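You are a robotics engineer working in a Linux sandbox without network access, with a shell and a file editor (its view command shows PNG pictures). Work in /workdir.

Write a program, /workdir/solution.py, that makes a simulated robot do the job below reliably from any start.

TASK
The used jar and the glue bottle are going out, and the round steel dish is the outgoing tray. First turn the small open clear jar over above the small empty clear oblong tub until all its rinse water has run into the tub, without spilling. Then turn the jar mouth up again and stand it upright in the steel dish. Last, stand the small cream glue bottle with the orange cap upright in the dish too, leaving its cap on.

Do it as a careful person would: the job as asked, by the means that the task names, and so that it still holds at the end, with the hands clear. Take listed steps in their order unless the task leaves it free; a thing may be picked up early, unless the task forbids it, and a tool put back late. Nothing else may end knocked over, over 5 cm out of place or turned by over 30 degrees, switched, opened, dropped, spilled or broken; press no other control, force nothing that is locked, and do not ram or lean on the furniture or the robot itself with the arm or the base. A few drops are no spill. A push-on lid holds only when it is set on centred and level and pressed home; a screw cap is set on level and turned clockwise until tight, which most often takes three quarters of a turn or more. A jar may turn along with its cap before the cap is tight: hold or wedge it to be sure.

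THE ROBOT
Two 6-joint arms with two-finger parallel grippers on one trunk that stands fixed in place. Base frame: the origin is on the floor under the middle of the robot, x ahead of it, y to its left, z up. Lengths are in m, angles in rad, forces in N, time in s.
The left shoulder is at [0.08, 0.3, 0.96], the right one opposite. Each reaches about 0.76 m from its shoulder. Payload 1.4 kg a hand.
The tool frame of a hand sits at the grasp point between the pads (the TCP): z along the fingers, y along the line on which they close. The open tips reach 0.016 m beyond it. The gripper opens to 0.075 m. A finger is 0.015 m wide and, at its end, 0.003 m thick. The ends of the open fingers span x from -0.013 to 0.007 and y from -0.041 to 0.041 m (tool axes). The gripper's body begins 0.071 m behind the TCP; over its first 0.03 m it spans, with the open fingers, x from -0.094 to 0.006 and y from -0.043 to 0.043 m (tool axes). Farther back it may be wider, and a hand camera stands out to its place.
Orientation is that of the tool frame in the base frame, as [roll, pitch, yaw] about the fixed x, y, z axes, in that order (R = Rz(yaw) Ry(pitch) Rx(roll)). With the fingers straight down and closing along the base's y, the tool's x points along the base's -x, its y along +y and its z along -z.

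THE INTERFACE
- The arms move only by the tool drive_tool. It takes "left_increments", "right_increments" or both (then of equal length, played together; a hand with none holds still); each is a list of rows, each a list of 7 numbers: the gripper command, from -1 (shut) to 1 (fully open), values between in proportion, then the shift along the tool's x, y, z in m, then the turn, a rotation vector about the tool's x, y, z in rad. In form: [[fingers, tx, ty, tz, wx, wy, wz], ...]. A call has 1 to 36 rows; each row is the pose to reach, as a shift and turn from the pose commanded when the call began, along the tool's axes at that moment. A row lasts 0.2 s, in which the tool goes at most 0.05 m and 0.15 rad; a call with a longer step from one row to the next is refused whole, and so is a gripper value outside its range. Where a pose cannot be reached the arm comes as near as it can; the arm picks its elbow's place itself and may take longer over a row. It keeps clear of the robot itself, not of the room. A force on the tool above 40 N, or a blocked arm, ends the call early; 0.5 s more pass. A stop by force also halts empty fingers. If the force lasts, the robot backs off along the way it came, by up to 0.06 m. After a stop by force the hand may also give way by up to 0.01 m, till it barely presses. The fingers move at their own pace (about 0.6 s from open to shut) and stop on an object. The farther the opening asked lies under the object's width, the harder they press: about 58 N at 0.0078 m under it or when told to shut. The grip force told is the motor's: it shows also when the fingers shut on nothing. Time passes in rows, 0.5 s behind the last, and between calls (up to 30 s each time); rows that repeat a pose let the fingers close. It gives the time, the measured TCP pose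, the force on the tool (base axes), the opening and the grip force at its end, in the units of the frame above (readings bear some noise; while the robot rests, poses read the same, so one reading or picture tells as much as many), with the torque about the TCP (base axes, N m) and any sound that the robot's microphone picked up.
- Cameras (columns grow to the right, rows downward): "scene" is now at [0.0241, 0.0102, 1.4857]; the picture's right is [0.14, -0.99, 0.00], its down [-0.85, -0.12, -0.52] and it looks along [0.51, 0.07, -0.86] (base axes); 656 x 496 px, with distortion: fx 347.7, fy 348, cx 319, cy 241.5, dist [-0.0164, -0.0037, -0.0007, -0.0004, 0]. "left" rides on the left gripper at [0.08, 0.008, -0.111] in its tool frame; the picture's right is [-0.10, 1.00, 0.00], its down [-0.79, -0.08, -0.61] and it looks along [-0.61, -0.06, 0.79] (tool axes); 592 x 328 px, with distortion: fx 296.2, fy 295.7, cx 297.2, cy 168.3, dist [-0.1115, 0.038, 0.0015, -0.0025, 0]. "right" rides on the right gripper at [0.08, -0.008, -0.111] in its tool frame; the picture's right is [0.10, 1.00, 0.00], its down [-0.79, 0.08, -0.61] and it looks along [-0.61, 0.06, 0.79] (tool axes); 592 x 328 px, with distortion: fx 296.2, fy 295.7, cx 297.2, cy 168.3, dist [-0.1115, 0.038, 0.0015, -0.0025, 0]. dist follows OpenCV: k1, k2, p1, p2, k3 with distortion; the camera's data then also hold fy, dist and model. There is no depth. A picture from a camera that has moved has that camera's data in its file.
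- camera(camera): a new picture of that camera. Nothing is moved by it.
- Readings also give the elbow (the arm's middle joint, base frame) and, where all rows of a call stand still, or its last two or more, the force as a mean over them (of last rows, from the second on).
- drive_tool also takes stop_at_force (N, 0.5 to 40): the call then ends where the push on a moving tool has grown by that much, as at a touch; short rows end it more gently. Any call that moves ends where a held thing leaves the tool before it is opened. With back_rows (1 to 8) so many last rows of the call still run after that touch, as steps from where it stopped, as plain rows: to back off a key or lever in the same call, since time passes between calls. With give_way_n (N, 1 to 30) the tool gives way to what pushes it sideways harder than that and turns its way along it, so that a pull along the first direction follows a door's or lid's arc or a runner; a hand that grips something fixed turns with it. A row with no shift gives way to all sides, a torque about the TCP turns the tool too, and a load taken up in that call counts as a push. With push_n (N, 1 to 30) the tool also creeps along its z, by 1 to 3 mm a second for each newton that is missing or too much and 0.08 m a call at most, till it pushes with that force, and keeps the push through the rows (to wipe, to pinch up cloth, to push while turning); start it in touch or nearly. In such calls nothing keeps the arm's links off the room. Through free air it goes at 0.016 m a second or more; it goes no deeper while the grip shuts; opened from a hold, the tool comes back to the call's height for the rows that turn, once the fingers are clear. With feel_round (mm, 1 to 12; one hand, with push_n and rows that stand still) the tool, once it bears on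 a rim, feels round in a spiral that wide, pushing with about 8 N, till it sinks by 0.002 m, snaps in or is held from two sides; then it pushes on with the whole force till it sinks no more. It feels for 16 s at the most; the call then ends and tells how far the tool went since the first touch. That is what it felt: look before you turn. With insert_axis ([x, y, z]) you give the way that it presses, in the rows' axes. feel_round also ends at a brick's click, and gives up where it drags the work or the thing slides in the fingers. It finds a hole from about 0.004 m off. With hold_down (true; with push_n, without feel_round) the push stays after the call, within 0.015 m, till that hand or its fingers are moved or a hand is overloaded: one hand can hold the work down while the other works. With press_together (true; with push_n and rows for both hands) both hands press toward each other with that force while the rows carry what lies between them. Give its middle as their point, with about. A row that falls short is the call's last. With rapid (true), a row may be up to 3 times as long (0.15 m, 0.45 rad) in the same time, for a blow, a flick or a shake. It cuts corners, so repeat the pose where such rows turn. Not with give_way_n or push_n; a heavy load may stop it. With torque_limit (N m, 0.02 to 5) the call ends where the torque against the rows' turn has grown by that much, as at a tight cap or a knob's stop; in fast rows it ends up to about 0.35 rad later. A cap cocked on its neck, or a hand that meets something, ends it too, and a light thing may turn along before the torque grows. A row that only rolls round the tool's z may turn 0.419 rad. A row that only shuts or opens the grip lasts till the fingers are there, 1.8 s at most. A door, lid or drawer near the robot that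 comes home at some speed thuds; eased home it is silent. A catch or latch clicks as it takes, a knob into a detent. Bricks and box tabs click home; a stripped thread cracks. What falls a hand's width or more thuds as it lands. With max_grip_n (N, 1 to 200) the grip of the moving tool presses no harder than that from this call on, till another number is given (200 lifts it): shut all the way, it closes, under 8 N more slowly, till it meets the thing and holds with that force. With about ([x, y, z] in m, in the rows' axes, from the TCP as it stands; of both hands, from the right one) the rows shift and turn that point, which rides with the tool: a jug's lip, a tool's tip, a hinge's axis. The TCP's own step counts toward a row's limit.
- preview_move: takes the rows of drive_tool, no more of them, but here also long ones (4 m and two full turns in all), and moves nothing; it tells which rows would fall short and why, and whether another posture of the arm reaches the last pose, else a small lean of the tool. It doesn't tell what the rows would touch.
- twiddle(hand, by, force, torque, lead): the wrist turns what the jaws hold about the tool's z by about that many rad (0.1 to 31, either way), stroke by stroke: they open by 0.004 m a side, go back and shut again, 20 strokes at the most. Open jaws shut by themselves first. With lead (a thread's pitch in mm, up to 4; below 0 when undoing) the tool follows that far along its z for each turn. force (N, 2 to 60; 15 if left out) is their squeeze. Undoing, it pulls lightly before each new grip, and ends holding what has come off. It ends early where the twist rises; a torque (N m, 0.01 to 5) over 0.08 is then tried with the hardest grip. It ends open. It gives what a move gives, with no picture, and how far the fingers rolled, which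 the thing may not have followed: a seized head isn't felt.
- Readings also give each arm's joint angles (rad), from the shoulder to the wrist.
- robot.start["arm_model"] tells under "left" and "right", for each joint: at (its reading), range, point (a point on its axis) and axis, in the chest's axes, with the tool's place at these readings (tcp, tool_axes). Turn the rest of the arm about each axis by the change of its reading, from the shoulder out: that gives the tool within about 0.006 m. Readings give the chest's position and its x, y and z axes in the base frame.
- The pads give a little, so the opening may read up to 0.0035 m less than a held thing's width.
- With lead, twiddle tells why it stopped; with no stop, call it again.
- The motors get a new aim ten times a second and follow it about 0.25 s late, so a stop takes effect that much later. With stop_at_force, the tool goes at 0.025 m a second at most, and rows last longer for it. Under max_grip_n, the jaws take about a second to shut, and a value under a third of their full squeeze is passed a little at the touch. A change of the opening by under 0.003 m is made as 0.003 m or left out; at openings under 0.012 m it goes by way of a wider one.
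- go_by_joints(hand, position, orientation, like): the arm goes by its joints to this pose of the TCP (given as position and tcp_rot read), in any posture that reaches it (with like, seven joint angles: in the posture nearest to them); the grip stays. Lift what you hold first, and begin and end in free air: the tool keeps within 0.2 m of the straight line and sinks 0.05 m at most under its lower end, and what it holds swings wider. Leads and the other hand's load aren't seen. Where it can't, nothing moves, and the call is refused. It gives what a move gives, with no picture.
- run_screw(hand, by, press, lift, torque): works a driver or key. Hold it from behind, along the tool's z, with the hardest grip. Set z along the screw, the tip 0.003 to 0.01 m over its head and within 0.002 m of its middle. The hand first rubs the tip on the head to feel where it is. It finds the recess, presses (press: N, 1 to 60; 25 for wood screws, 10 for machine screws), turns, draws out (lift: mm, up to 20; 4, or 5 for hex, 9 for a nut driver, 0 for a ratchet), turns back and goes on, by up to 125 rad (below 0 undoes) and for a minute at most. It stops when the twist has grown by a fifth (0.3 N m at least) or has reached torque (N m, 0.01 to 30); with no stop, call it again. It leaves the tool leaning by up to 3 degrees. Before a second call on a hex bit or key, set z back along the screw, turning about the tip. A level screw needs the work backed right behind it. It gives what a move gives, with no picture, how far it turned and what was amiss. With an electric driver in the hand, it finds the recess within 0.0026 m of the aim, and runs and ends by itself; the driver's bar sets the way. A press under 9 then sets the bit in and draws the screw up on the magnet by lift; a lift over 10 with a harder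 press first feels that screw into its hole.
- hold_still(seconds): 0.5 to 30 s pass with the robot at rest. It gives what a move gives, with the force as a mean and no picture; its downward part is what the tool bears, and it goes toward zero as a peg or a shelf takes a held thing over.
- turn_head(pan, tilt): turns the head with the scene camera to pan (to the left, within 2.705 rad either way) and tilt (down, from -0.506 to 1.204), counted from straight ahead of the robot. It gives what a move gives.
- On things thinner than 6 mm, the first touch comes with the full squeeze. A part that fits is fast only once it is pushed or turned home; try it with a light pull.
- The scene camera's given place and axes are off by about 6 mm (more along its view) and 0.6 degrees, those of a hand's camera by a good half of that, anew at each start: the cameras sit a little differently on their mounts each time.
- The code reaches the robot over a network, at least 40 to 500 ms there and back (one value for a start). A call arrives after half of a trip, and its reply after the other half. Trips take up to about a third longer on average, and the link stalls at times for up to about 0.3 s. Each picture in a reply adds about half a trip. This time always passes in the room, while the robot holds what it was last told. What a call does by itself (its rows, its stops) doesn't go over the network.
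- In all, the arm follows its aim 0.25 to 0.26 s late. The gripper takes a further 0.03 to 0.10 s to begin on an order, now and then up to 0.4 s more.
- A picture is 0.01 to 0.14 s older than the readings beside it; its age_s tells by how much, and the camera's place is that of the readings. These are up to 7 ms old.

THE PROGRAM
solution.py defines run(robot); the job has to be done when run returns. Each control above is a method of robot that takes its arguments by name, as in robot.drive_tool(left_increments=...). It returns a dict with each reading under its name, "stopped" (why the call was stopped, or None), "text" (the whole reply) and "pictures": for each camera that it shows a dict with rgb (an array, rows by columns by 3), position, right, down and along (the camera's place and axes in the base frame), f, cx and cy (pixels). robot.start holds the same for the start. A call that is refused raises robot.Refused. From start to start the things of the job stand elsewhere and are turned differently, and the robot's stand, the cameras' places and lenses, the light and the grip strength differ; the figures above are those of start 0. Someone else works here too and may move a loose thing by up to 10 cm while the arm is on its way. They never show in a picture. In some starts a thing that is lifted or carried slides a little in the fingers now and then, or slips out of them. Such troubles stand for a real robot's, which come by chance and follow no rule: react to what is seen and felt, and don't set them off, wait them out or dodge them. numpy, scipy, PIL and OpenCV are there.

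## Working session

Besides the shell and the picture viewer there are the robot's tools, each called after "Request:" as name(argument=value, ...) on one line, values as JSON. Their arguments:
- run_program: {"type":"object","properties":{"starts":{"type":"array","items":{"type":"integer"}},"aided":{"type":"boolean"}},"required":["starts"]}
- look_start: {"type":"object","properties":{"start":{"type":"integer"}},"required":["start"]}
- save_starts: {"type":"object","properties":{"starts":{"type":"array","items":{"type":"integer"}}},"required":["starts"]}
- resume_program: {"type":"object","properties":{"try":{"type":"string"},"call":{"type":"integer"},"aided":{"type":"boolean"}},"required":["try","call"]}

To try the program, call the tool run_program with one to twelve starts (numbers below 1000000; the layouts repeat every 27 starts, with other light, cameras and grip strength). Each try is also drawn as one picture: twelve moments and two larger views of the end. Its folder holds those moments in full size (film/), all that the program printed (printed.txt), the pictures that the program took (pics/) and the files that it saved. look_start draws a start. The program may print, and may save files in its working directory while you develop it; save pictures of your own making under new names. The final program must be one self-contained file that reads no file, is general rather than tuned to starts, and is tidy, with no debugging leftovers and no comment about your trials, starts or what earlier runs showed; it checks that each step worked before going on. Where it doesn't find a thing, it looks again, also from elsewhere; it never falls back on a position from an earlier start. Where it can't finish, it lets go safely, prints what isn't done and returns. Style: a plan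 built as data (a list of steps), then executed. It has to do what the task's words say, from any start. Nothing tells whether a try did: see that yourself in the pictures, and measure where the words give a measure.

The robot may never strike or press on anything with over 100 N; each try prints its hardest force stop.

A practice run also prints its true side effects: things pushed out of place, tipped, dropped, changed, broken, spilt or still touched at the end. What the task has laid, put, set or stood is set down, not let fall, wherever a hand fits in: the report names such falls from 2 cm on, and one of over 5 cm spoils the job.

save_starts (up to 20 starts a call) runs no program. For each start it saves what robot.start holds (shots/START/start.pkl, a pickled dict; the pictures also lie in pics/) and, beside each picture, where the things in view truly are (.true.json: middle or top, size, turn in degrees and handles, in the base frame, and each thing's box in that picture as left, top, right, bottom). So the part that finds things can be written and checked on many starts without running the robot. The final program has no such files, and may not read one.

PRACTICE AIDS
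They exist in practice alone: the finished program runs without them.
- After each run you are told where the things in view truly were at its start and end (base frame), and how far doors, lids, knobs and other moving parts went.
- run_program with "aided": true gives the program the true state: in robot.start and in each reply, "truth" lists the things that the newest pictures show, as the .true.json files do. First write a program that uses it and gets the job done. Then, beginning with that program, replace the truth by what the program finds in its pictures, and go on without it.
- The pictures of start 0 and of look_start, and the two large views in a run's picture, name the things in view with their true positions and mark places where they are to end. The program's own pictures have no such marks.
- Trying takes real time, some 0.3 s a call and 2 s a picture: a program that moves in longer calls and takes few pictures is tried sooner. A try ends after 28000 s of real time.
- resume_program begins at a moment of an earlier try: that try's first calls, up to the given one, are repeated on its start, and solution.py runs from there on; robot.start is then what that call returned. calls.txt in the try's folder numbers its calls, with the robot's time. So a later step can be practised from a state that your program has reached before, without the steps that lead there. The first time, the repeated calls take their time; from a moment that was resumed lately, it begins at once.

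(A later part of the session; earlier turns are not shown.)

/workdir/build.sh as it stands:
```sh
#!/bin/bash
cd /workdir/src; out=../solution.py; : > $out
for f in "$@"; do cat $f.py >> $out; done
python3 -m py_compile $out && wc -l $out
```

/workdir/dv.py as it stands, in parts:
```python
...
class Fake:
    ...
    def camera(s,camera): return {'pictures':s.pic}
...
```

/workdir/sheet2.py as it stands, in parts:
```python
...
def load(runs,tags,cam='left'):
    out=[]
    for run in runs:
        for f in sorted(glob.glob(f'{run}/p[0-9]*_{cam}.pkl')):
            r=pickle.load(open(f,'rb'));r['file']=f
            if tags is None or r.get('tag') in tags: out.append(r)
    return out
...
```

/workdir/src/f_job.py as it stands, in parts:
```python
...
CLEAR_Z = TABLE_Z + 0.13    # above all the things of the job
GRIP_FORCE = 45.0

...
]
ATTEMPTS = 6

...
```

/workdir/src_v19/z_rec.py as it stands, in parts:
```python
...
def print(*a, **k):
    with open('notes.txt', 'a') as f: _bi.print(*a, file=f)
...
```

```bash
cd /workdir && for s in 1012 1016; do echo == $s; sed -n '14,45p' runs/036_start$s/calls.txt | tr '\n' ';' | sed 's/drive_tool/d/g'; echo; ls runs/036_start$s/pics | grep png | tr '\n' ' '; echo; done; python3 - <<'E'
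import cv2,glob,json,numpy as np
rows=[]
for s in (1012,1016):
    fs=sorted(glob.glob(f'runs/036_start{s}/pics/*_left.png'))[3:11]
    ims=[]
    for f in fs:
        j=json.load(open(f[:-3]+'json'));im=cv2.imread(f)[40:328,110:500];im=cv2.resize(cv2.convertScaleAbs(im,alpha=1.3),None,fx=.78,fy=.78,interpolation=cv2.INTER_AREA)
        cv2.putText(im,f"{s} {f[-12:-9]} z{j['position'][2]:.3f}",(4,14),0,.5,(0,255,255),1);ims.append(im)
    rows+=[np.hstack(ims[:4]),np.hstack(ims[4:])]
cv2.imwrite('v.png',np.vstack(rows))
E
```

```text
== 1012
14 24.1 s camera;15 26.5 s d;16 29.7 s d;17 30.1 s camera;18 32.4 s d;19 33.8 s hold_still;20 35.5 s d;21 37.0 s d;22 41.0 s d;23 41.4 s camera;24 44.0 s d;25 48.1 s d;26 48.5 s camera;27 49.8 s camera;28 52.2 s d;29 52.5 s camera;30 53.9 s camera;31 56.1 s d;32 56.5 s camera;33 57.9 s camera;34 59.8 s hold_still;35 63.9 s d;36 64.3 s camera;37 66.8 s d;38 71.0 s d;39 71.3 s camera;40 72.6 s camera;41 75.2 s d;42 75.6 s camera;43 77.0 s camera;44 79.3 s d;45 79.7 s camera;
000_left.png 000_right.png 000_scene.png 002_scene.png 006_scene.png 007_left.png 011_left.png 014_left.png 017_left.png 021_left.png 029_scene.png 033_scene.png 034_left.png 036_scene.png 037_left.png 039_scene.png 040_left.png 044_scene.png 048_scene.png 049_left.png 051_scene.png 052_left.png 054_scene.png 055_left.png 059_scene.png 063_scene.png 064_left.png 066_scene.png 067_left.png 069_scene.png 070_left.png 074_scene.png 078_scene.png 079_left.png 081_scene.png 082_left.png 084_scene.png 085_left.png 089_scene.png 092_scene.png 093_left.png 095_scene.png 096_left.png 098_scene.png 099_left.png 102_scene.png 
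== 1016
14 25.4 s camera;15 27.5 s d;16 30.5 s d;17 31.0 s camera;18 34.2 s d;19 34.7 s camera;20 35.9 s camera;21 42.4 s d;22 42.8 s camera;23 44.1 s camera;24 53.1 s d;25 61.2 s d;26 69.6 s d;27 72.3 s d;28 77.6 s d;29 81.4 s d;30 81.9 s camera;31 84.2 s d;32 85.7 s hold_still;33 87.5 s d;34 91.9 s d;35 92.5 s camera;36 94.9 s d;37 99.3 s d;38 99.8 s camera;39 101.3 s camera;40 103.7 s d;41 104.2 s camera;42 105.8 s camera;43 108.1 s d;44 108.6 s camera;45 109.9 s camera;
000_left.png 000_right.png 000_scene.png 002_scene.png 006_scene.png 007_left.png 011_left.png 015_left.png 017_left.png 021_left.png 024_scene.png 025_left.png 028_scene.png 029_left.png 040_left.png 047_scene.png 051_scene.png 052_left.png 054_scene.png 055_left.png 057_scene.png 058_left.png 062_scene.png 064_scene.png 067_scene.png 070_scene.png 073_scene.png 076_scene.png 077_left.png 079_scene.png 080_left.png 082_scene.png 083_left.png 085_left.png 088_left.png 091_scene.png 093_scene.png 096_scene.png 099_scene.png 102_scene.png 105_scene.png 106_left.png 108_scene.png 109_left.png 111_scene.png 112_left.png 114_left.png 116_left.png 120_scene.png 122_scene.png 125_scene.png 128_scene.png 131_scene.png 134_scene.png 135_left.png 137_scene.png 138_left.png 140_scene.png 141_left.png 143_left.png 145_left.png 149_scene.png 151_scene.png 154_scene.png 157_scene.png 160_scene.png 163_scene.png 164_left.png 166_scene.png 167_left.png 169_scene.png 170_left.png 172_left.png 174_left.png 177_scene.png 
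```

View /workdir/v.png

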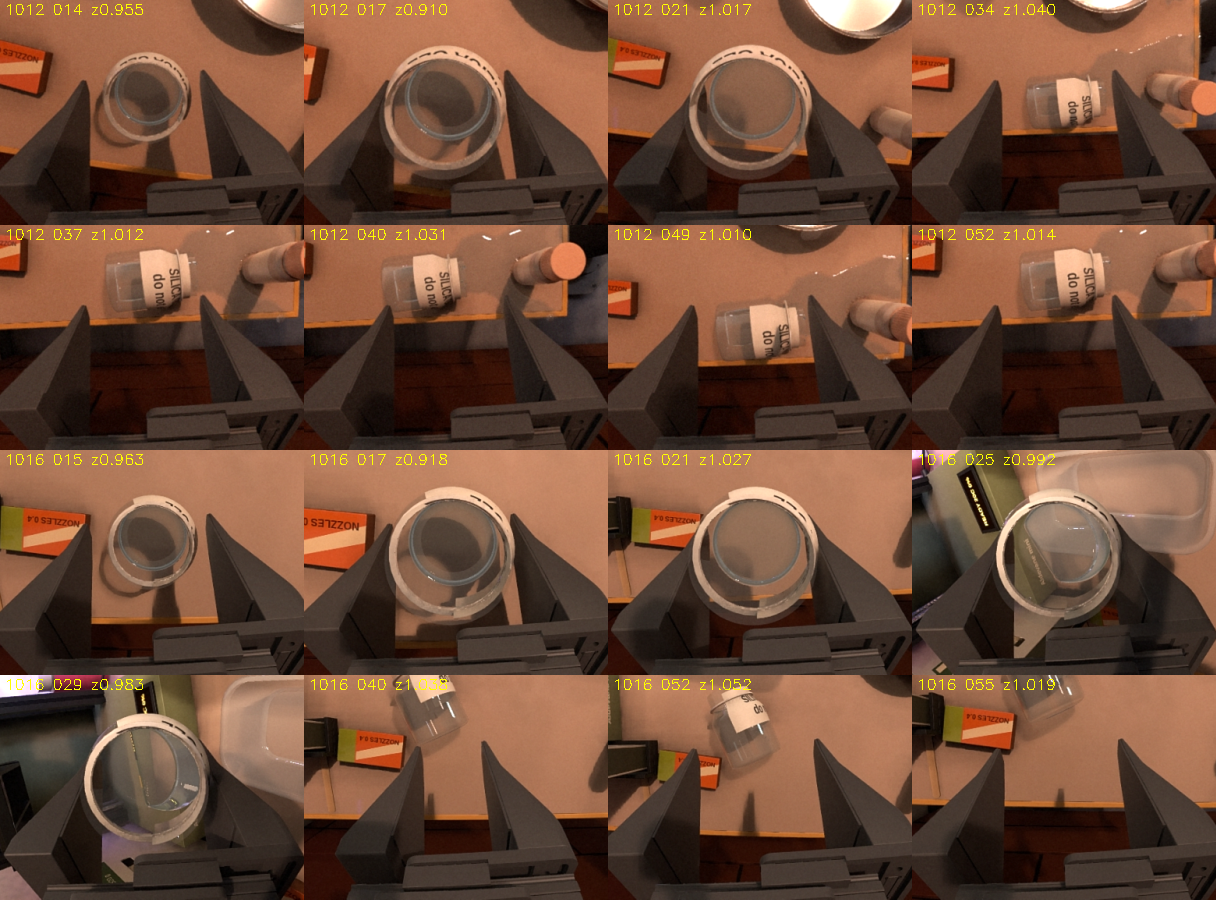

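```bash
cd /workdir && cat > solution.py <<'E'
def run(robot):
    print(robot.start["text"][:900])
    for t in robot.start.get("truth", []):
        if 'jar' in t['name']: print(t)
E
python3 - <<'E'
import glob,pickle,numpy as np
for run in ['017_start18','019_start115','020_start116','025_start127','027_start167','017_start25','010_start10']:
    try: log,_=pickle.load(open(f'runs/{run}/log.pkl','rb'))
    except Exception as e: print(run,e);continue
    for i,x in enumerate(log):
        r=x[-1]
        if r.get('stopped') and 'left the tool' in r['stopped']:
            for y in log[i-2:i+2]:
                q=y[-1];print(run,y[0],y[1],round(q['time'],1),q['left_position'],q['left_grip_width'],q['left_grasp_force'],(q.get('stopped') or '')[:20])
            break
E
```

```text
017_start18 14 drive_tool 20.5 [0.5772, 0.1495, 0.7765] 0.075 0.0 
017_start18 16 drive_tool 22.3 [0.5773, 0.1501, 0.7766] 0.0616 42.9 
017_start18 17 drive_tool 24.9 [0.5729, 0.1513, 0.8534] 0.0219 0.0 stopped in row 8 (le
017_start18 18 hold_still 26.0 [0.5726, 0.1503, 0.8539] 0.0 15.6 
019_start115 68 drive_tool 106.5 [0.2764, 0.183, 0.7957] 0.0748 0.1 
019_start115 70 drive_tool 109.8 [0.2745, 0.1847, 0.7933] 0.0327 40.3 
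019_start115 71 drive_tool 112.6 [0.2738, 0.1862, 0.8968] 0.0 27.6 stopped in row 9 (le
019_start115 72 hold_still 113.8 [0.2736, 0.186, 0.8969] 0.0 27.8 
020_start116 15 drive_tool 19.9 [0.4859, 0.1531, 0.7721] 0.0751 0.0 
020_start116 17 drive_tool 21.5 [0.4853, 0.1533, 0.7716] 0.0611 42.1 
020_start116 18 drive_tool 24.0 [0.4795, 0.1546, 0.8472] 0.0474 41.8 stopped in row 8 (le
020_start116 19 hold_still 25.1 [0.4795, 0.1546, 0.8472] 0.0474 41.4 
025_start127 14 drive_tool 24.1 [0.403, 0.2046, 0.773] 0.075 0.2 
025_start127 16 drive_tool 26.5 [0.4032, 0.2036, 0.7727] 0.0618 42.2 
025_start127 17 drive_tool 30.6 [0.4005, 0.2051, 0.8947] 0.0 11.6 stopped in row 11 (l
025_start127 18 hold_still 32.0 [0.4003, 0.2045, 0.8949] 0.0 12.0 
027_start167 22 drive_tool 33.9 [0.4319, 0.2355, 0.7754] 0.075 0.1 
027_start167 24 drive_tool 35.7 [0.4314, 0.2347, 0.7749] 0.0622 39.5 
027_start167 25 drive_tool 39.1 [0.4265, 0.2343, 0.8659] 0.0 0.2 stopped in row 9 (le
027_start167 26 hold_still 40.1 [0.4266, 0.2345, 0.8659] 0.0 0.0 
017_start25 18 drive_tool 33.8 [0.5794, -0.076, 0.9594] 0.058 39.8 
017_start25 21 drive_tool 39.6 [0.6151, -0.0469, 0.8981] 0.0578 39.4 
017_start25 24 drive_tool 50.3 [0.5954, -0.0522, 0.9305] 0.0231 0.1 stopped in row 30 (l
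017_start25 25 drive_tool 55.1 [0.6163, -0.05, 0.9172] 0.0006 0.1 
010_start10 26 drive_tool 43.9 [0.5497, -0.0114, 0.928] 0.0614 48.7 
010_start10 29 drive_tool 50.1 [0.5823, 0.0157, 0.8712] 0.0614 49.1 
010_start10 31 drive_tool 56.3 [0.3262, -0.01, 0.9034] 0.0 38.5 stopped in row 14 (l
010_start10 32 drive_tool 57.1 [0.3262, -0.0101, 0.9034] 0.0 38.3 stopped in row 1 (le
```

Request:
resume_program(try="036_start1012", call=18, aided=true)

```text
start 1012: the program ran to its end; ended at 33 s after 0 calls; force stops 0; side effects: bead jar tipped; spilled 21 ml or g; something was spilt; picture: runs/037_start1012/film.png
truly, at the start (base frame, m): silica gel jar middle [0.589, 0.139, 0.784], turned -13.0 degrees; dry box middle [0.667, -0.037, 0.77], turned 142.0 degrees; nut dish top [0.482, 0.001, 0.754], turned 180.0 degrees; small glue bottle middle [0.413, 0.165, 0.795], turned -131.0 degrees; glue bottle cap middle [0.413, 0.165, 0.842], turned -131.0 degrees; grey note card middle [0.483, -0.288, 0.842], its own corners [[0.418, -0.267, 0.745], [0.542, -0.257, 0.744], [0.547, -0.303, 0.939], [0.423, -0.313, 0.94]], 27% lying open; duct tape roll middle [0.5, -0.328, 0.824], turned 0.0 degrees; parts leaflet middle [0.543, -0.253, 0.849], its own corners [[0.411, -0.235, 0.744], [0.611, -0.343, 0.744], [0.614, -0.344, 0.954], [0.411, -0.225, 0.954]], 5% lying open; bubble mailer middle [0.543, -0.208, 0.894], its own corners [[0.444, -0.215, 0.744], [0.642, -0.215, 0.744], [0.642, -0.215, 1.044], [0.444, -0.215, 1.044]], 3% lying open; clear tool box middle [0.548, -0.282, 0.805], turned -90.0 degrees; near blue lid flap middle [0.552, -0.413, 0.841], turned to 222.0 degrees (shut 0.0, open 222.0); rear blue lid flap middle [0.544, -0.175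, 0.83], turned to 258.0 degrees (shut 0.0, open 258.0); white gauge strip middle [0.518, -0.447, 0.741], its own corners [[0.482, -0.475, 0.74], [0.563, -0.439, 0.74], [0.554, -0.419, 0.74], [0.473, -0.455, 0.74]], 100% lying open; steel parts dish middle [0.482, 0.001, 0.761], turned 180.0 degrees; nozzle pack middle [0.728, 0.128, 0.749], turned -8.0 degrees; big laptop escape key middle [0.604, -0.549, 0.76], slid to -0.0 (shut 0.0, open 0.002)
truly, at the end (base frame, m): silica gel jar middle [0.539, 0.145, 0.772], turned 95.0 degrees; dry box middle [0.667, -0.037, 0.77], turned 142.0 degrees; nut dish top [0.482, 0.001, 0.754], turned 180.0 degrees; small glue bottle middle [0.413, 0.165, 0.795], turned -131.0 degrees; grey note card middle [0.483, -0.288, 0.842], its own corners [[0.418, -0.267, 0.745], [0.542, -0.257, 0.744], [0.547, -0.303, 0.939], [0.423, -0.313, 0.94]], 27% lying open; nozzle pack middle [0.728, 0.128, 0.749], turned -8.0 degrees; duct tape roll middle [0.5, -0.328, 0.824], turned 0.0 degrees; steel parts dish middle [0.482, 0.001, 0.761], turned 180.0 degrees; glue bottle cap middle [0.413, 0.165, 0.842], turned -131.0 degrees; parts leaflet middle [0.543, -0.253, 0.849], its own corners [[0.411, -0.235, 0.744], [0.611, -0.343, 0.744], [0.614, -0.344, 0.954], [0.411, -0.225, 0.954]], 5% lying open; wooden spreader middle [0.796, 0.165, 0.741], turned -86.0 degrees; bubble mailer middle [0.543, -0.208, 0.894], its own corners [[0.444, -0.215, 0.744], [0.642, -0.215, 0.744], [0.642, -0.215, 1.044], [0.444, -0.215, 1.044]], 3% lying open; clear tool box middle [0.548, -0.282, 0.805], turned -90.0 degrees; rear blue lid flap middle [0.544, -0.175, 0.83], turned to 258.0 degrees (shut 0.0, open 258.0); near blue lid flap middle [0.552, -0.413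, 0.841], turned to 222.0 degrees (shut 0.0, open 222.0); filament cartridge middle [0.897, 0.111, 0.86], turned -90.0 degrees
truly, parts that move: near blue lid flap turns from 0 (shut) to 222 (open) degrees: 222 at the start, 222 to 222 on the way, 222 at the end; rear blue lid flap turns from 0 (shut) to 258 (open) degrees: 258 at the start, 258 to 258 on the way, 258 at the end; big laptop escape key slides from 0 (shut) to 2 (open) mm: -0 at the start, -0 to -0 on the way, -0 at the end
time: 32.4
left_position: [0.6088, 0.0745, 0.8922]
left_tcp_rot: [-2.831, -0.373, -1.677]
left_ft_force: [-1.4, -0.2, -0.4]
left_wrist_torque: [0.03, -0.04, -0.01]
left_grip_width: 0.0
left_grasp_force: 38.9
left_joint angles: [0.236, 1.012, 0.0, 0.827, 0.927, 1.262, 1.817]
left_elbow: [0.2971, 0.2429, 1.1]
right_position: [0.3068, -0.2998, 0.8845]
right_tcp_rot: [-3.135, 0.005, -3.133]
right_ft_force: [0.9, -0.2, -0.4]
right_wrist_torque: [0.01, 0.02, -0.02]
right_grip_width: 0.0751
right_grasp_force: 0.1
right_joint angles: [0.005, 0.14, 0.0, 2.065, 0.932, 1.578, -0.003]
right_elbow: [0.117, -0.3001, 1.221]
left joints allow a turn about the tool's z of: [0.524, -0.175]
chest position: [-0.0002, 0.0001, 0.96]
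chest axes: [[1.0, -0.0001, 0.0], [0.0001, 1.0, 0.0], [0.0, 0.0, 1.0]]
head pan, tilt: [0.201, 0.998]
stopped in row 6 (left hand): the held thing left the tool; the commanded pos
{'name': 'silica gel jar', 'centre': [0.541, 0.12, 0.773], 'size': [0.064, 0.064, 0.088], 'yaw': 93.0, 'tilt': 89, 'foot_top_z': [0.727, 0.819]}
```

```bash
cd /workdir && ./build.sh a_head b_arm c_see c_shapes d_hand c_eyes e_plan f_job z_rec && sed -i 's/^GRIP_FORCE = 45.0/GRIP_FORCE = 200.0/; s/^ATTEMPTS = 6/ATTEMPTS = 1/; /("take the glue bottle"/d; /("stand the glue bottle in the dish"/d' solution.py && grep -n "^GRIP_FORCE\|^ATTEMPTS" solution.py
```

```text
1418 ../solution.py
971:GRIP_FORCE = 200.0
1283:ATTEMPTS = 1
```

Request:
run_program(starts=[1012,1016], aided=true)

```text
start 1012: the program ran to its end; ended at 123 s after 59 calls; force stops 0; side effects: none; picture: runs/038_start1012/film.png
truly, at the start (base frame, m): silica gel jar middle [0.589, 0.139, 0.784], turned -13.0 degrees; dry box middle [0.667, -0.037, 0.77], turned 142.0 degrees; nut dish top [0.482, 0.001, 0.754], turned 180.0 degrees; small glue bottle middle [0.413, 0.165, 0.795], turned -131.0 degrees; glue bottle cap middle [0.413, 0.165, 0.842], turned -131.0 degrees; grey note card middle [0.483, -0.288, 0.842], its own corners [[0.418, -0.267, 0.745], [0.542, -0.257, 0.744], [0.547, -0.303, 0.939], [0.423, -0.313, 0.94]], 27% lying open; duct tape roll middle [0.5, -0.328, 0.824], turned 0.0 degrees; parts leaflet middle [0.543, -0.253, 0.849], its own corners [[0.411, -0.235, 0.744], [0.611, -0.343, 0.744], [0.614, -0.344, 0.954], [0.411, -0.225, 0.954]], 5% lying open; bubble mailer middle [0.543, -0.208, 0.894], its own corners [[0.444, -0.215, 0.744], [0.642, -0.215, 0.744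], [0.642, -0.215, 1.044], [0.444, -0.215, 1.044]], 3% lying open; clear tool box middle [0.548, -0.282, 0.805], turned -90.0 degrees; near blue lid flap middle [0.552, -0.413, 0.841], turned to 222.0 degrees (shut 0.0, open 222.0); rear blue lid flap middle [0.544, -0.175, 0.83], turned to 258.0 degrees (shut 0.0, open 258.0); white gauge strip middle [0.518, -0.447, 0.741], its own corners [[0.482, -0.475, 0.74], [0.563, -0.439, 0.74], [0.554, -0.419, 0.74], [0.473, -0.455, 0.74]], 100% lying open; steel parts dish middle [0.482, 0.001, 0.761], turned 180.0 degrees; nozzle pack middle [0.728, 0.128, 0.749], turned -8.0 degrees; big laptop escape key middle [0.604, -0.549, 0.76], slid to -0.0 (shut 0.0, open 0.002)
truly, at the end (base frame, m): silica gel jar middle [0.474, -0.019, 0.798], turned -39.0 degrees; dry box middle [0.667, -0.037, 0.77], turned 142.0 degrees; nut dish top [0.482, 0.001, 0.754], turned 180.0 degrees; small glue bottle middle [0.413, 0.165, 0.795], turned -131.0 degrees; glue bottle cap middle [0.413, 0.165, 0.842], turned -131.0 degrees; grey note card middle [0.483, -0.288, 0.842], its own corners [[0.418, -0.267, 0.745], [0.542, -0.257, 0.744], [0.547, -0.303, 0.939], [0.423, -0.313, 0.94]], 27% lying open; duct tape roll middle [0.5, -0.328, 0.824], turned 0.0 degrees; parts leaflet middle [0.543, -0.253, 0.849], its own corners [[0.411, -0.235, 0.744], [0.611, -0.343, 0.744], [0.614, -0.344, 0.954], [0.411, -0.225, 0.954]], 5% lying open; bubble mailer middle [0.543, -0.208, 0.894], its own corners [[0.444, -0.215, 0.744], [0.642, -0.215, 0.744], [0.642, -0.215, 1.044], [0.444, -0.215, 1.044]], 3% lying open; clear tool box middle [0.548, -0.282, 0.805], turned -90.0 degrees; near blue lid flap middle [0.552, -0.413, 0.841], turned to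 222.0 degrees (shut 0.0, open 222.0); rear blue lid flap middle [0.544, -0.175, 0.83], turned to 258.0 degrees (shut 0.0, open 258.0); white gauge strip middle [0.518, -0.447, 0.741], its own corners [[0.482, -0.475, 0.74], [0.563, -0.439, 0.74], [0.554, -0.419, 0.74], [0.473, -0.455, 0.74]], 100% lying open; steel parts dish middle [0.482, 0.001, 0.761], turned 180.0 degrees; big laptop escape key middle [0.604, -0.549, 0.76], slid to -0.0 (shut 0.0, open 0.002); big laptop s key middle [0.554, -0.6, 0.76], slid to -0.0 (shut 0.0, open 0.002)
truly, parts that move: near blue lid flap turns from 0 (shut) to 222 (open) degrees: 222 at the start, 222 to 222 on the way, 222 at the end; rear blue lid flap turns from 0 (shut) to 258 (open) degrees: 258 at the start, 258 to 258 on the way, 258 at the end; big laptop escape key slides from 0 (shut) to 2 (open) mm: -0 at the start, -0 to -0 on the way, -0 at the end; small printer start button slides from 0 (shut) to 2 (open) mm: -0 at the start, -0 to -0 on the way, -0 at the end; small printer arm slides from 6 (shut) to -130 (open) mm: -0 at the start, -0 to -0 on the way, -0 at the end; small printer head slides from -90 (shut) to 20 (open) mm: 0 at the start, 0 to 0 on the way, 0 at the end; big laptop s key slides from 0 (shut) to 2 (open) mm: -0 at the start, -0 to -0 on the way, -0 at the end

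start 1016: the program ran to its end; ended at 130 s after 57 calls; force stops 0; side effects: none; picture: runs/038_start1016/film.png
truly, at the start (base frame, m): silica gel jar middle [0.578, 0.135, 0.784], turned -78.0 degrees; dry box middle [0.615, -0.046, 0.77], turned -11.0 degrees; nut dish top [0.391, -0.057, 0.754], turned -10.0 degrees; small glue bottle middle [0.36, 0.124, 0.795], turned -163.0 degrees; grey note card middle [0.433, -0.287, 0.841], its own corners [[0.368, -0.266, 0.746], [0.492, -0.255, 0.744], [0.498, -0.303, 0.938], [0.374, -0.313, 0.939]], 28% lying open; duct tape roll middle [0.45, -0.328, 0.824], turned 0.0 degrees; glue bottle cap middle [0.36, 0.124, 0.842], turned -163.0 degrees; parts leaflet middle [0.493, -0.253, 0.849], its own corners [[0.361, -0.235, 0.744], [0.561, -0.343, 0.744], [0.564, -0.344, 0.954], [0.361, -0.225, 0.954]], 5% lying open; bubble mailer middle [0.493, -0.208, 0.894], its own corners [[0.394, -0.215, 0.744], [0.592, -0.215, 0.744], [0.592, -0.215, 1.044], [0.394, -0.215, 1.044]], 3% lying open; clear tool box middle [0.498, -0.282, 0.805], turned -90.0 degrees; near blue lid flap middle [0.502, -0.413, 0.841], turned to 222.0 degrees (shut 0.0, open 222.0); rear blue lid flap middle [0.494, -0.175, 0.83], turned to 258.0 degrees (shut 0.0, open 258.0); white gauge strip middle [0.468, -0.447, 0.741], its own corners [[0.432, -0.475, 0.74], [0.513, -0.439, 0.74], [0.504, -0.419, 0.74], [0.423, -0.455, 0.74]], 100% lying open; steel parts dish middle [0.391, -0.057, 0.761], turned -10.0 degrees; nozzle pack middle [0.678, 0.128, 0.749], turned -8.0 degrees; big laptop escape key middle [0.554, -0.549, 0.76], slid to -0.0 (shut 0.0, open 0.002)
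truly, at the end (base frame, m): silica gel jar middle [0.378, -0.079, 0.798], turned -107.0 degrees; dry box middle [0.615, -0.046, 0.77], turned -11.0 degrees; nut dish top [0.391, -0.057, 0.754], turned -10.0 degrees; small glue bottle middle [0.36, 0.124, 0.795], turned -163.0 degrees; grey note card middle [0.433, -0.287, 0.841], its own corners [[0.368, -0.266, 0.746], [0.492, -0.255, 0.744], [0.498, -0.303, 0.938], [0.374, -0.313, 0.939]], 28% lying open; duct tape roll middle [0.45, -0.328, 0.824], turned 0.0 degrees; parts leaflet middle [0.493, -0.253, 0.849], its own corners [[0.361, -0.235, 0.744], [0.561, -0.343, 0.744], [0.564, -0.344, 0.954], [0.361, -0.225, 0.954]], 5% lying open; bubble mailer middle [0.493, -0.208, 0.894], its own corners [[0.394, -0.215, 0.744], [0.592, -0.215, 0.744], [0.592, -0.215, 1.044], [0.394, -0.215, 1.044]], 3% lying open; glue bottle cap middle [0.36, 0.124, 0.842], turned -163.0 degrees; clear tool box middle [0.498, -0.282, 0.805], turned -90.0 degrees; near blue lid flap middle [0.502, -0.413, 0.841], turned to 222.0 degrees (shut 0.0, open 222.0); rear blue lid flap middle [0.494, -0.175, 0.83], turned to 258.0 degrees (shut 0.0, open 258.0); white gauge strip middle [0.468, -0.447, 0.741], its own corners [[0.432, -0.475, 0.74], [0.513, -0.439, 0.74], [0.504, -0.419, 0.74], [0.423, -0.455, 0.74]], 100% lying open; steel parts dish middle [0.391, -0.057, 0.761], turned -10.0 degrees; big laptop escape key middle [0.554, -0.549, 0.76], slid to -0.0 (shut 0.0, open 0.002); big laptop s key middle [0.504, -0.6, 0.76], slid to -0.0 (shut 0.0, open 0.002)
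truly, parts that move: near blue lid flap turns from 0 (shut) to 222 (open) degrees: 222 at the start, 222 to 222 on the way, 222 at the end; rear blue lid flap turns from 0 (shut) to 258 (open) degrees: 258 at the start, 258 to 258 on the way, 258 at the end; big laptop escape key slides from 0 (shut) to 2 (open) mm: -0 at the start, -0 to -0 on the way, -0 at the end; small printer start button slides from 0 (shut) to 2 (open) mm: -0 at the start, -0 to -0 on the way, -0 at the end; small printer arm slides from 6 (shut) to -130 (open) mm: -0 at the start, -0 to -0 on the way, -0 at the end; small printer head slides from -90 (shut) to 20 (open) mm: 0 at the start, 0 to 0 on the way, 0 at the end; big laptop s key slides from 0 (shut) to 2 (open) mm: -0 at the start, -0 to -0 on the way, -0 at the end
```

```bash
cd /workdir && for s in 1012 1016; do grep -E "load sc|\*|Trouble|Not done|Done" runs/038_start$s/notes.txt | cut -c1-140; done
```

```text
   21 p008    load sc 0.45 grip [-2  0 34] pitch 121 side 0 wet True 0.47 w 0.0626
   24 p010    load sc 0.45 grip [-2  0 33] pitch 121 side 0 wet True 0.47 w 0.0626
   27 p012    load sc 0.42 grip [-2  0 33] pitch 122 side 0 wet True 0.47 w 0.0626
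   34 p013    load sc 0.46 grip [-1  0 31] pitch 123 side 0 wet False 0.08 w 0.0619
   37 p015    load sc 0.43 grip [-1  0 31] pitch 123 side 0 wet False 0.08 w 0.0619
   40 p016    load sc 0.43 grip [-1  0 31] pitch 123 side 0 wet False 0.08 w 0.0619
   44 p017    load sc 0.42 grip [-1  0 32] pitch 123 side 0 wet False 0.08 w 0.0619
   47 p018    load sc 0.45 grip [-1  0 31] pitch 123 side 0 wet False 0.08 w 0.0619
   * moved jar [ 0.477 -0.02   0.798] -> [ 0.474 -0.019  0.798] tilt 0 call 55
Done: the jar is emptied and stands in the dish with the glue bottle.
   18 p007    load sc 0.43 grip [-4  0 34] pitch 120 side 0 wet True 0.51 w 0.061
   21 p009    load sc 0.43 grip [-4  0 34] pitch 120 side 0 wet True 0.51 w 0.061
   24 p011    load sc 0.43 grip [-4  0 34] pitch 120 side 0 wet True 0.51 w 0.061
   31 p012    load sc 0.42 grip [-3  0 32] pitch 121 side 0 wet False 0.09 w 0.0609
   34 p014    load sc 0.39 grip [-3  0 32] pitch 121 side 0 wet False 0.09 w 0.0609
   37 p015    load sc 0.41 grip [-3  0 32] pitch 121 side 0 wet False 0.09 w 0.0609
   41 p016    load sc 0.44 grip [-3  0 29] pitch 122 side 0 wet False 0.09 w 0.0609
   44 p017    load sc 0.44 grip [-3  0 29] pitch 122 side 0 wet False 0.09 w 0.0609
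Done: the jar is emptied and stands in the dish with the glue bottle.
```

```bash
cd /workdir && sed -i 's/^GRIP_FORCE = 200.0/GRIP_FORCE = 45.0/' solution.py && grep -n "^GRIP_FORCE\|^ATTEMPTS" solution.py; python3 - <<'E'
import glob,re,numpy as np
# slides seen so far, per run: change of grip height / x between successive load checks
for f in sorted(glob.glob('runs/02[567]_*/notes.txt')+glob.glob('runs/03[245]_*/notes.txt')+glob.glob('runs/019_*/notes.txt')):
    prev=None;ev=[]
    for l in open(f):
        if 'grasp ' in l: prev=None
        m=re.search(r'(\d+) p\d+ +load sc ([-\d.]+) grip \[ *(-?\d+) +(-?\d+) +(-?\d+)\] pitch (\d+).* w ([\d.]+)',l)
        if m:
            k='j' if float(m[7])>.045 else 'b';cur=(int(m[3]),int(m[5]),int(m[6]))
            ref=prev or (cur[0],34 if k=='j' else 62,cur[2])
            if abs(cur[1]-ref[1])>5 or abs(cur[2]-ref[2])>5: ev.append(f"{k}{'L' if not prev else ''}@{m[1]}:{cur[1]-ref[1]:+d}mm/{cur[2]-ref[2]:+d}deg")
            prev=cur
    if ev: print(f[5:-10],*ev)
E
```

```text
971:GRIP_FORCE = 45.0
1283:ATTEMPTS = 1
019_start108 j@31:-7mm/+0deg j@34:+7mm/+0deg
019_start109 jL@16:+31mm/+0deg bL@93:+14mm/+0deg
019_start113 bL@65:-9mm/+0deg b@74:+29mm/+0deg b@81:-29mm/+0deg b@84:+7mm/+0deg b@87:-6mm/+0deg
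019_start116 bL@70:+18mm/+0deg
019_start120 j@30:-6mm/-2deg j@33:+9mm/+0deg b@77:-8mm/+0deg
019_start121 jL@20:+36mm/+0deg
019_start122 j@20:+12mm/+0deg b@71:+11mm/+0deg b@74:-7mm/+0deg b@79:+23mm/+0deg b@87:-23mm/+0deg
025_start123 j@36:+7mm/+0deg bL@66:+16mm/+0deg
025_start125 bL@69:+18mm/+0deg
025_start127 j@49:-1mm/+11deg bL@92:+20mm/+0deg bL@127:-6mm/+0deg
025_start130 jL@20:+24mm/+0deg
025_start133 j@20:+7mm/-1deg bL@65:-6mm/+0deg b@71:-8mm/+0deg b@79:+8mm/+0deg b@81:-8mm/+0deg
025_start134 j@42:+10mm/-1deg
026_start135 j@31:-7mm/+0deg j@34:+7mm/-1deg j@43:-6mm/+0deg
026_start138 b@81:-6mm/+0deg
026_start142 bL@72:+49mm/+0deg
026_start144 b@76:-6mm/+0deg
026_start157 jL@16:-6mm/+0deg
027_start163 j@61:+6mm/-1deg
027_start164 j@50:-7mm/+0deg j@54:+6mm/+0deg
027_start167 j@46:+8mm/-2deg j@70:+7mm/-2deg
027_start170 j@57:-7mm/+0deg j@60:+7mm/+0deg bL@132:-11mm/+0deg
032_start171 j@40:+9mm/+3deg j@43:+8mm/+0deg
032_start190 j@44:-6mm/-1deg j@53:+10mm/+0deg j@55:-14mm/+1deg
034_start1005 jL@22:-9mm/+0deg j@39:+6mm/+1deg j@45:+6mm/+1deg
035_start1005 j@42:-3mm/+8deg j@45:+14mm/-1deg bL@85:+22mm/+0deg
035_start1032 bL@77:-9mm/+0deg
```

Request:
run_program(starts=[1012,1016], aided=true)

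```text
start 1012: the program ran to its end; ended at 127 s after 62 calls; force stops 0; side effects: none; picture: runs/039_start1012/film.png
truly, at the start (base frame, m): silica gel jar middle [0.589, 0.139, 0.784], turned -13.0 degrees; dry box middle [0.667, -0.037, 0.77], turned 142.0 degrees; nut dish top [0.482, 0.001, 0.754], turned 180.0 degrees; small glue bottle middle [0.413, 0.165, 0.795], turned -131.0 degrees; glue bottle cap middle [0.413, 0.165, 0.842], turned -131.0 degrees; grey note card middle [0.483, -0.288, 0.842], its own corners [[0.418, -0.267, 0.745], [0.542, -0.257, 0.744], [0.547, -0.303, 0.939], [0.423, -0.313, 0.94]], 27% lying open; duct tape roll middle [0.5, -0.328, 0.824], turned 0.0 degrees; parts leaflet middle [0.543, -0.253, 0.849], its own corners [[0.411, -0.235, 0.744], [0.611, -0.343, 0.744], [0.614, -0.344, 0.954], [0.411, -0.225, 0.954]], 5% lying open; bubble mailer middle [0.543, -0.208, 0.894], its own corners [[0.444, -0.215, 0.744], [0.642, -0.215, 0.744], [0.642, -0.215, 1.044], [0.444, -0.215, 1.044]], 3% lying open; clear tool box middle [0.548, -0.282, 0.805], turned -90.0 degrees; near blue lid flap middle [0.552, -0.413, 0.841], turned to 222.0 degrees (shut 0.0, open 222.0); rear blue lid flap middle [0.544, -0.175, 0.83], turned to 258.0 degrees (shut 0.0, open 258.0); white gauge strip middle [0.518, -0.447, 0.741], its own corners [[0.482, -0.475, 0.74], [0.563, -0.439, 0.74], [0.554, -0.419, 0.74], [0.473, -0.455, 0.74]], 100% lying open; steel parts dish middle [0.482, 0.001, 0.761], turned 180.0 degrees; nozzle pack middle [0.728, 0.128, 0.749], turned -8.0 degrees; big laptop escape key middle [0.604, -0.549, 0.76], slid to -0.0 (shut 0.0, open 0.002)
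truly, at the end (base frame, m): silica gel jar middle [0.475, -0.021, 0.798], turned -34.0 degrees; dry box middle [0.667, -0.037, 0.77], turned 142.0 degrees; nut dish top [0.482, 0.001, 0.754], turned 180.0 degrees; small glue bottle middle [0.413, 0.165, 0.795], turned -131.0 degrees; glue bottle cap middle [0.413, 0.165, 0.842], turned -131.0 degrees; grey note card middle [0.483, -0.288, 0.842], its own corners [[0.418, -0.267, 0.745], [0.542, -0.257, 0.744], [0.547, -0.303, 0.939], [0.423, -0.313, 0.94]], 27% lying open; duct tape roll middle [0.5, -0.328, 0.824], turned 0.0 degrees; parts leaflet middle [0.543, -0.253, 0.849], its own corners [[0.411, -0.235, 0.744], [0.611, -0.343, 0.744], [0.614, -0.344, 0.954], [0.411, -0.225, 0.954]], 5% lying open; bubble mailer middle [0.543, -0.208, 0.894], its own corners [[0.444, -0.215, 0.744], [0.642, -0.215, 0.744], [0.642, -0.215, 1.044], [0.444, -0.215, 1.044]], 3% lying open; clear tool box middle [0.548, -0.282, 0.805], turned -90.0 degrees; near blue lid flap middle [0.552, -0.413, 0.841], turned to 222.0 degrees (shut 0.0, open 222.0); rear blue lid flap middle [0.544, -0.175, 0.83], turned to 258.0 degrees (shut 0.0, open 258.0); white gauge strip middle [0.518, -0.447, 0.741], its own corners [[0.482, -0.475, 0.74], [0.563, -0.439, 0.74], [0.554, -0.419, 0.74], [0.473, -0.455, 0.74]], 100% lying open; steel parts dish middle [0.482, 0.001, 0.761], turned 180.0 degrees; big laptop escape key middle [0.604, -0.549, 0.76], slid to -0.0 (shut 0.0, open 0.002); big laptop s key middle [0.554, -0.6, 0.76], slid to -0.0 (shut 0.0, open 0.002)
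truly, parts that move: near blue lid flap turns from 0 (shut) to 222 (open) degrees: 222 at the start, 222 to 222 on the way, 222 at the end; rear blue lid flap turns from 0 (shut) to 258 (open) degrees: 258 at the start, 258 to 258 on the way, 258 at the end; big laptop escape key slides from 0 (shut) to 2 (open) mm: -0 at the start, -0 to -0 on the way, -0 at the end; small printer start button slides from 0 (shut) to 2 (open) mm: -0 at the start, -0 to -0 on the way, -0 at the end; small printer arm slides from 6 (shut) to -130 (open) mm: -0 at the start, -0 to -0 on the way, -0 at the end; small printer head slides from -90 (shut) to 20 (open) mm: 0 at the start, 0 to 0 on the way, 0 at the end; big laptop s key slides from 0 (shut) to 2 (open) mm: -0 at the start, -0 to -0 on the way, -0 at the end

start 1016: the program ran to its end; ended at 127 s after 55 calls; force stops 0; side effects: none; picture: runs/039_start1016/film.png
truly, at the start (base frame, m): silica gel jar middle [0.578, 0.135, 0.784], turned -78.0 degrees; dry box middle [0.615, -0.046, 0.77], turned -11.0 degrees; nut dish top [0.391, -0.057, 0.754], turned -10.0 degrees; small glue bottle middle [0.36, 0.124, 0.795], turned -163.0 degrees; grey note card middle [0.433, -0.287, 0.841], its own corners [[0.368, -0.266, 0.746], [0.492, -0.255, 0.744], [0.498, -0.303, 0.938], [0.374, -0.313, 0.939]], 28% lying open; duct tape roll middle [0.45, -0.328, 0.824], turned 0.0 degrees; glue bottle cap middle [0.36, 0.124, 0.842], turned -163.0 degrees; parts leaflet middle [0.493, -0.253, 0.849], its own corners [[0.361, -0.235, 0.744], [0.561, -0.343, 0.744], [0.564, -0.344, 0.954], [0.361, -0.225, 0.954]], 5% lying open; bubble mailer middle [0.493, -0.208, 0.894], its own corners [[0.394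, -0.215, 0.744], [0.592, -0.215, 0.744], [0.592, -0.215, 1.044], [0.394, -0.215, 1.044]], 3% lying open; clear tool box middle [0.498, -0.282, 0.805], turned -90.0 degrees; near blue lid flap middle [0.502, -0.413, 0.841], turned to 222.0 degrees (shut 0.0, open 222.0); rear blue lid flap middle [0.494, -0.175, 0.83], turned to 258.0 degrees (shut 0.0, open 258.0); white gauge strip middle [0.468, -0.447, 0.741], its own corners [[0.432, -0.475, 0.74], [0.513, -0.439, 0.74], [0.504, -0.419, 0.74], [0.423, -0.455, 0.74]], 100% lying open; steel parts dish middle [0.391, -0.057, 0.761], turned -10.0 degrees; nozzle pack middle [0.678, 0.128, 0.749], turned -8.0 degrees; big laptop escape key middle [0.554, -0.549, 0.76], slid to -0.0 (shut 0.0, open 0.002)
truly, at the end (base frame, m): silica gel jar middle [0.379, -0.077, 0.798], turned -106.0 degrees; dry box middle [0.615, -0.046, 0.77], turned -11.0 degrees; small glue bottle middle [0.36, 0.124, 0.795], turned -163.0 degrees; grey note card middle [0.433, -0.287, 0.841], its own corners [[0.368, -0.266, 0.746], [0.492, -0.255, 0.744], [0.498, -0.303, 0.938], [0.374, -0.313, 0.939]], 28% lying open; duct tape roll middle [0.45, -0.328, 0.824], turned 0.0 degrees; parts leaflet middle [0.493, -0.253, 0.849], its own corners [[0.361, -0.235, 0.744], [0.561, -0.343, 0.744], [0.564, -0.344, 0.954], [0.361, -0.225, 0.954]], 5% lying open; bubble mailer middle [0.493, -0.208, 0.894], its own corners [[0.394, -0.215, 0.744], [0.592, -0.215, 0.744], [0.592, -0.215, 1.044], [0.394, -0.215, 1.044]], 3% lying open; glue bottle cap middle [0.36, 0.124, 0.842], turned -163.0 degrees; clear tool box middle [0.498, -0.282, 0.805], turned -90.0 degrees; near blue lid flap middle [0.502, -0.413, 0.841], turned to 222.0 degrees (shut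 0.0, open 222.0); rear blue lid flap middle [0.494, -0.175, 0.83], turned to 258.0 degrees (shut 0.0, open 258.0); white gauge strip middle [0.468, -0.447, 0.741], its own corners [[0.432, -0.475, 0.74], [0.513, -0.439, 0.74], [0.504, -0.419, 0.74], [0.423, -0.455, 0.74]], 100% lying open; steel parts dish middle [0.391, -0.057, 0.761], turned -10.0 degrees; big laptop escape key middle [0.554, -0.549, 0.76], slid to -0.0 (shut 0.0, open 0.002); big laptop s key middle [0.504, -0.6, 0.76], slid to -0.0 (shut 0.0, open 0.002); nozzle pack middle [0.678, 0.128, 0.749], turned -8.0 degrees
truly, parts that move: near blue lid flap turns from 0 (shut) to 222 (open) degrees: 222 at the start, 222 to 222 on the way, 222 at the end; rear blue lid flap turns from 0 (shut) to 258 (open) degrees: 258 at the start, 258 to 258 on the way, 258 at the end; big laptop escape key slides from 0 (shut) to 2 (open) mm: -0 at the start, -0 to -0 on the way, -0 at the end; small printer start button slides from 0 (shut) to 2 (open) mm: -0 at the start, -0 to -0 on the way, -0 at the end; small printer arm slides from 6 (shut) to -130 (open) mm: -0 at the start, -0 to -0 on the way, -0 at the end; small printer head slides from -90 (shut) to 20 (open) mm: 0 at the start, 0 to 0 on the way, 0 at the end; big laptop s key slides from 0 (shut) to 2 (open) mm: -0 at the start, -0 to -0 on the way, -0 at the end
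```

```bash
cd /workdir && for s in 1012 1016; do grep -E "load sc|\*|Trouble|Not done|Done" runs/039_start$s/notes.txt | cut -c1-140; done
```

```text
   25 p009    load sc 0.44 grip [-3  0 35] pitch 121 side 0 wet True 0.46 w 0.0626
   28 p011    load sc 0.46 grip [-3  0 34] pitch 121 side 0 wet True 0.46 w 0.0626
   31 p013    load sc 0.42 grip [-3  0 35] pitch 122 side 0 wet True 0.46 w 0.0612
   38 p014    load sc 0.49 grip [-1  0 29] pitch 126 side 0 wet False 0.08 w 0.0609
   41 p016    load sc 0.42 grip [-1  0 29] pitch 126 side 0 wet False 0.08 w 0.0609
   44 p017    load sc 0.49 grip [-1  0 29] pitch 126 side 0 wet False 0.08 w 0.0609
   47 p018    load sc 0.48 grip [-1  0 30] pitch 126 side 0 wet False 0.08 w 0.0609
   50 p019    load sc 0.48 grip [-1  0 29] pitch 126 side 0 wet False 0.08 w 0.0609
   * moved jar [ 0.478 -0.022  0.798] -> [ 0.475 -0.021  0.798] tilt 0 call 58
Done: the jar is emptied and stands in the dish with the glue bottle.
   18 p007    load sc 0.47 grip [-3  0 33] pitch 120 side 0 wet True 0.57 w 0.0621
   21 p009    load sc 0.45 grip [-3  0 34] pitch 120 side 0 wet True 0.57 w 0.0621
   24 p011    load sc 0.47 grip [-3  0 32] pitch 120 side 0 wet True 0.57 w 0.0615
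   31 p012    load sc 0.44 grip [-3  0 32] pitch 120 side 0 wet False 0.06 w 0.061
   34 p014    load sc 0.42 grip [-3  0 33] pitch 120 side 0 wet False 0.06 w 0.0609
   36 p015    load sc 0.41 grip [-3  0 29] pitch 121 side 0 wet False 0.06 w 0.0609
   40 p016    load sc 0.38 grip [-3  0 33] pitch 121 side 0 wet False 0.06 w 0.0609
   43 p017    load sc 0.40 grip [-4  0 38] pitch 119 side 0 wet False 0.06 w 0.0609
Done: the jar is emptied and stands in the dish with the glue bottle.
```

```bash
cd /workdir && python3 - <<'E'
import pickle,numpy as np
log,_=pickle.load(open('runs/039_start1012/log.pkl','rb'))
for n,name,k,r in log:
    if 22<=n<=27: print(n,name,len(k['left_increments']),r['left_position'],np.degrees(r['left_tcp_rot']).round(1),r['left_grip_width'],r['left_grasp_force'])
rows=[k['left_increments'] for n,name,k,r in log if n==26][0]
print(np.round(rows[:8],3))
open('solution.py','w').write(f'''
import numpy as np
from scipy.spatial.transform import Rotation as Ro
ROWS={np.round(rows,5).tolist()}
def run(robot):
    p0,R0=np.zeros(3),np.eye(3)
    for i in range(0,12,3):
        rows=[]
        for r in ROWS[i:i+3]:
            p,R=np.array(r[1:4]),Ro.from_rotvec(r[4:]).as_matrix()
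            rows.append([-1,*(R0.T@(p-p0)).tolist(),*Ro.from_matrix(R0.T@R).as_rotvec().tolist()])
        p0,R0=p,R
        rep=robot.drive_tool(left_increments=rows)
        c=robot.camera(camera="left")
        print(i,rep["time"],rep["left_position"],rep["left_grip_width"],rep["left_grasp_force"],rep["stopped"],[(t["centre"],t["tilt"],t["yaw"]) for t in c["truth"] if "jar" in t["name"]])
        if rep["stopped"]: break
''')
E
```

```text
23 drive_tool 2 [0.5877, 0.1285, 0.7806] [-176.9  -29.8  -82.3] 0.0626 49.9
24 drive_tool 10 [0.5882, 0.1277, 0.9008] [-177.7  -29.4  -81.9] 0.0626 49.8
26 drive_tool 9 [0.6317, -0.0148, 0.9305] [-141.2   -8.5 -108. ] 0.0626 50.0
[[-1.     0.006 -0.002  0.004  0.024 -0.015  0.037]
 [-1.     0.02  -0.006  0.013  0.075 -0.042  0.111]
 [-1.     0.035 -0.01   0.021  0.129 -0.068  0.183]
 [-1.     0.052 -0.013  0.028  0.186 -0.092  0.254]
 [-1.     0.07  -0.016  0.034  0.246 -0.113  0.322]
 [-1.     0.089 -0.019  0.039  0.309 -0.133  0.388]
 [-1.     0.11  -0.021  0.043  0.376 -0.149  0.452]
 [-1.     0.133 -0.022  0.047  0.446 -0.164  0.512]]
```

Request:
resume_program(try="036_start1012", call=17, aided=true)

```text
start 1012: the program crashed; ended at 38 s after 7 calls; force stops 0; side effects: bead jar is still touched; picture: runs/040_start1012/film.png
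truly, at the start (base frame, m): silica gel jar middle [0.589, 0.139, 0.784], turned -13.0 degrees; dry box middle [0.667, -0.037, 0.77], turned 142.0 degrees; nut dish top [0.482, 0.001, 0.754], turned 180.0 degrees; small glue bottle middle [0.413, 0.165, 0.795], turned -131.0 degrees; glue bottle cap middle [0.413, 0.165, 0.842], turned -131.0 degrees; grey note card middle [0.483, -0.288, 0.842], its own corners [[0.418, -0.267, 0.745], [0.542, -0.257, 0.744], [0.547, -0.303, 0.939], [0.423, -0.313, 0.94]], 27% lying open; duct tape roll middle [0.5, -0.328, 0.824], turned 0.0 degrees; parts leaflet middle [0.543, -0.253, 0.849], its own corners [[0.411, -0.235, 0.744], [0.611, -0.343, 0.744], [0.614, -0.344, 0.954], [0.411, -0.225, 0.954]], 5% lying open; bubble mailer middle [0.543, -0.208, 0.894], its own corners [[0.444, -0.215, 0.744], [0.642, -0.215, 0.744], [0.642, -0.215, 1.044], [0.444, -0.215, 1.044]], 3% lying open; clear tool box middle [0.548, -0.282, 0.805], turned -90.0 degrees; near blue lid flap middle [0.552, -0.413, 0.841], turned to 222.0 degrees (shut 0.0, open 222.0); rear blue lid flap middle [0.544, -0.175, 0.83], turned to 258.0 degrees (shut 0.0, open 258.0); white gauge strip middle [0.518, -0.447, 0.741], its own corners [[0.482, -0.475, 0.74], [0.563, -0.439, 0.74], [0.554, -0.419, 0.74], [0.473, -0.455, 0.74]], 100% lying open; steel parts dish middle [0.482, 0.001, 0.761], turned 180.0 degrees; nozzle pack middle [0.728, 0.128, 0.749], turned -8.0 degrees; big laptop escape key middle [0.604, -0.549, 0.76], slid to -0.0 (shut 0.0, open 0.002)
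truly, at the end (base frame, m): silica gel jar middle [0.634, 0.001, 0.896], turned -29.0 degrees; dry box middle [0.667, -0.037, 0.77], turned 142.0 degrees; nut dish top [0.482, 0.001, 0.754], turned 180.0 degrees; small glue bottle middle [0.413, 0.165, 0.795], turned -131.0 degrees; grey note card middle [0.483, -0.288, 0.842], its own corners [[0.418, -0.267, 0.745], [0.542, -0.257, 0.744], [0.547, -0.303, 0.939], [0.423, -0.313, 0.94]], 27% lying open; duct tape roll middle [0.5, -0.328, 0.824], turned 0.0 degrees; rear blue lid flap middle [0.544, -0.175, 0.83], turned to 258.0 degrees (shut 0.0, open 258.0); steel parts dish middle [0.482, 0.001, 0.761], turned 180.0 degrees; bubble mailer middle [0.543, -0.208, 0.894], its own corners [[0.444, -0.215, 0.744], [0.642, -0.215, 0.744], [0.642, -0.215, 1.044], [0.444, -0.215, 1.044]], 3% lying open; nozzle pack middle [0.728, 0.128, 0.749], turned -8.0 degrees; parts leaflet middle [0.543, -0.253, 0.849], its own corners [[0.411, -0.235, 0.744], [0.611, -0.343, 0.744], [0.614, -0.344, 0.954], [0.411, -0.225, 0.954]], 5% lying open; small printer start button middle [0.856, -0.005, 0.799], slid to -0.0 (shut 0.0, open 0.002); clear tool box middle [0.548, -0.282, 0.805], turned -90.0 degrees; near blue lid flap middle [0.552, -0.413, 0.841], turned to 222.0 degrees (shut 0.0, open 222.0); glue bottle cap middle [0.413, 0.165, 0.842], turned -131.0 degrees; wooden spreader middle [0.796, 0.165, 0.741], turned -86.0 degrees
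truly, parts that move: near blue lid flap turns from 0 (shut) to 222 (open) degrees: 222 at the start, 222 to 222 on the way, 222 at the end; rear blue lid flap turns from 0 (shut) to 258 (open) degrees: 258 at the start, 258 to 258 on the way, 258 at the end; big laptop escape key slides from 0 (shut) to 2 (open) mm: -0 at the start, -0 to -0 on the way, -0 at the end; small printer start button slides from 0 (shut) to 2 (open) mm: -0 at the start, -0 to -0 on the way, -0 at the end
0 31.9 [0.5995, 0.0957, 0.8799] 0.0626 50.2 None [([0.6, 0.104, 0.887], 11, -19.0)]
3 34.5 [0.6164, 0.0403, 0.8904] 0.0629 49.4 None [([0.623, 0.049, 0.874], 22, -23.0)]
6 36.5 [0.6253, -0.0093, 0.9112] 0.0629 49.6 None [([0.634, 0.001, 0.896], 35, -29.0)]
Traceback (most recent call last):
  File "solution.py", line 13, in run
    rep=robot.drive_tool(left_increments=rows)
Refused: the rows must be a list of 1 to 36 entries
```

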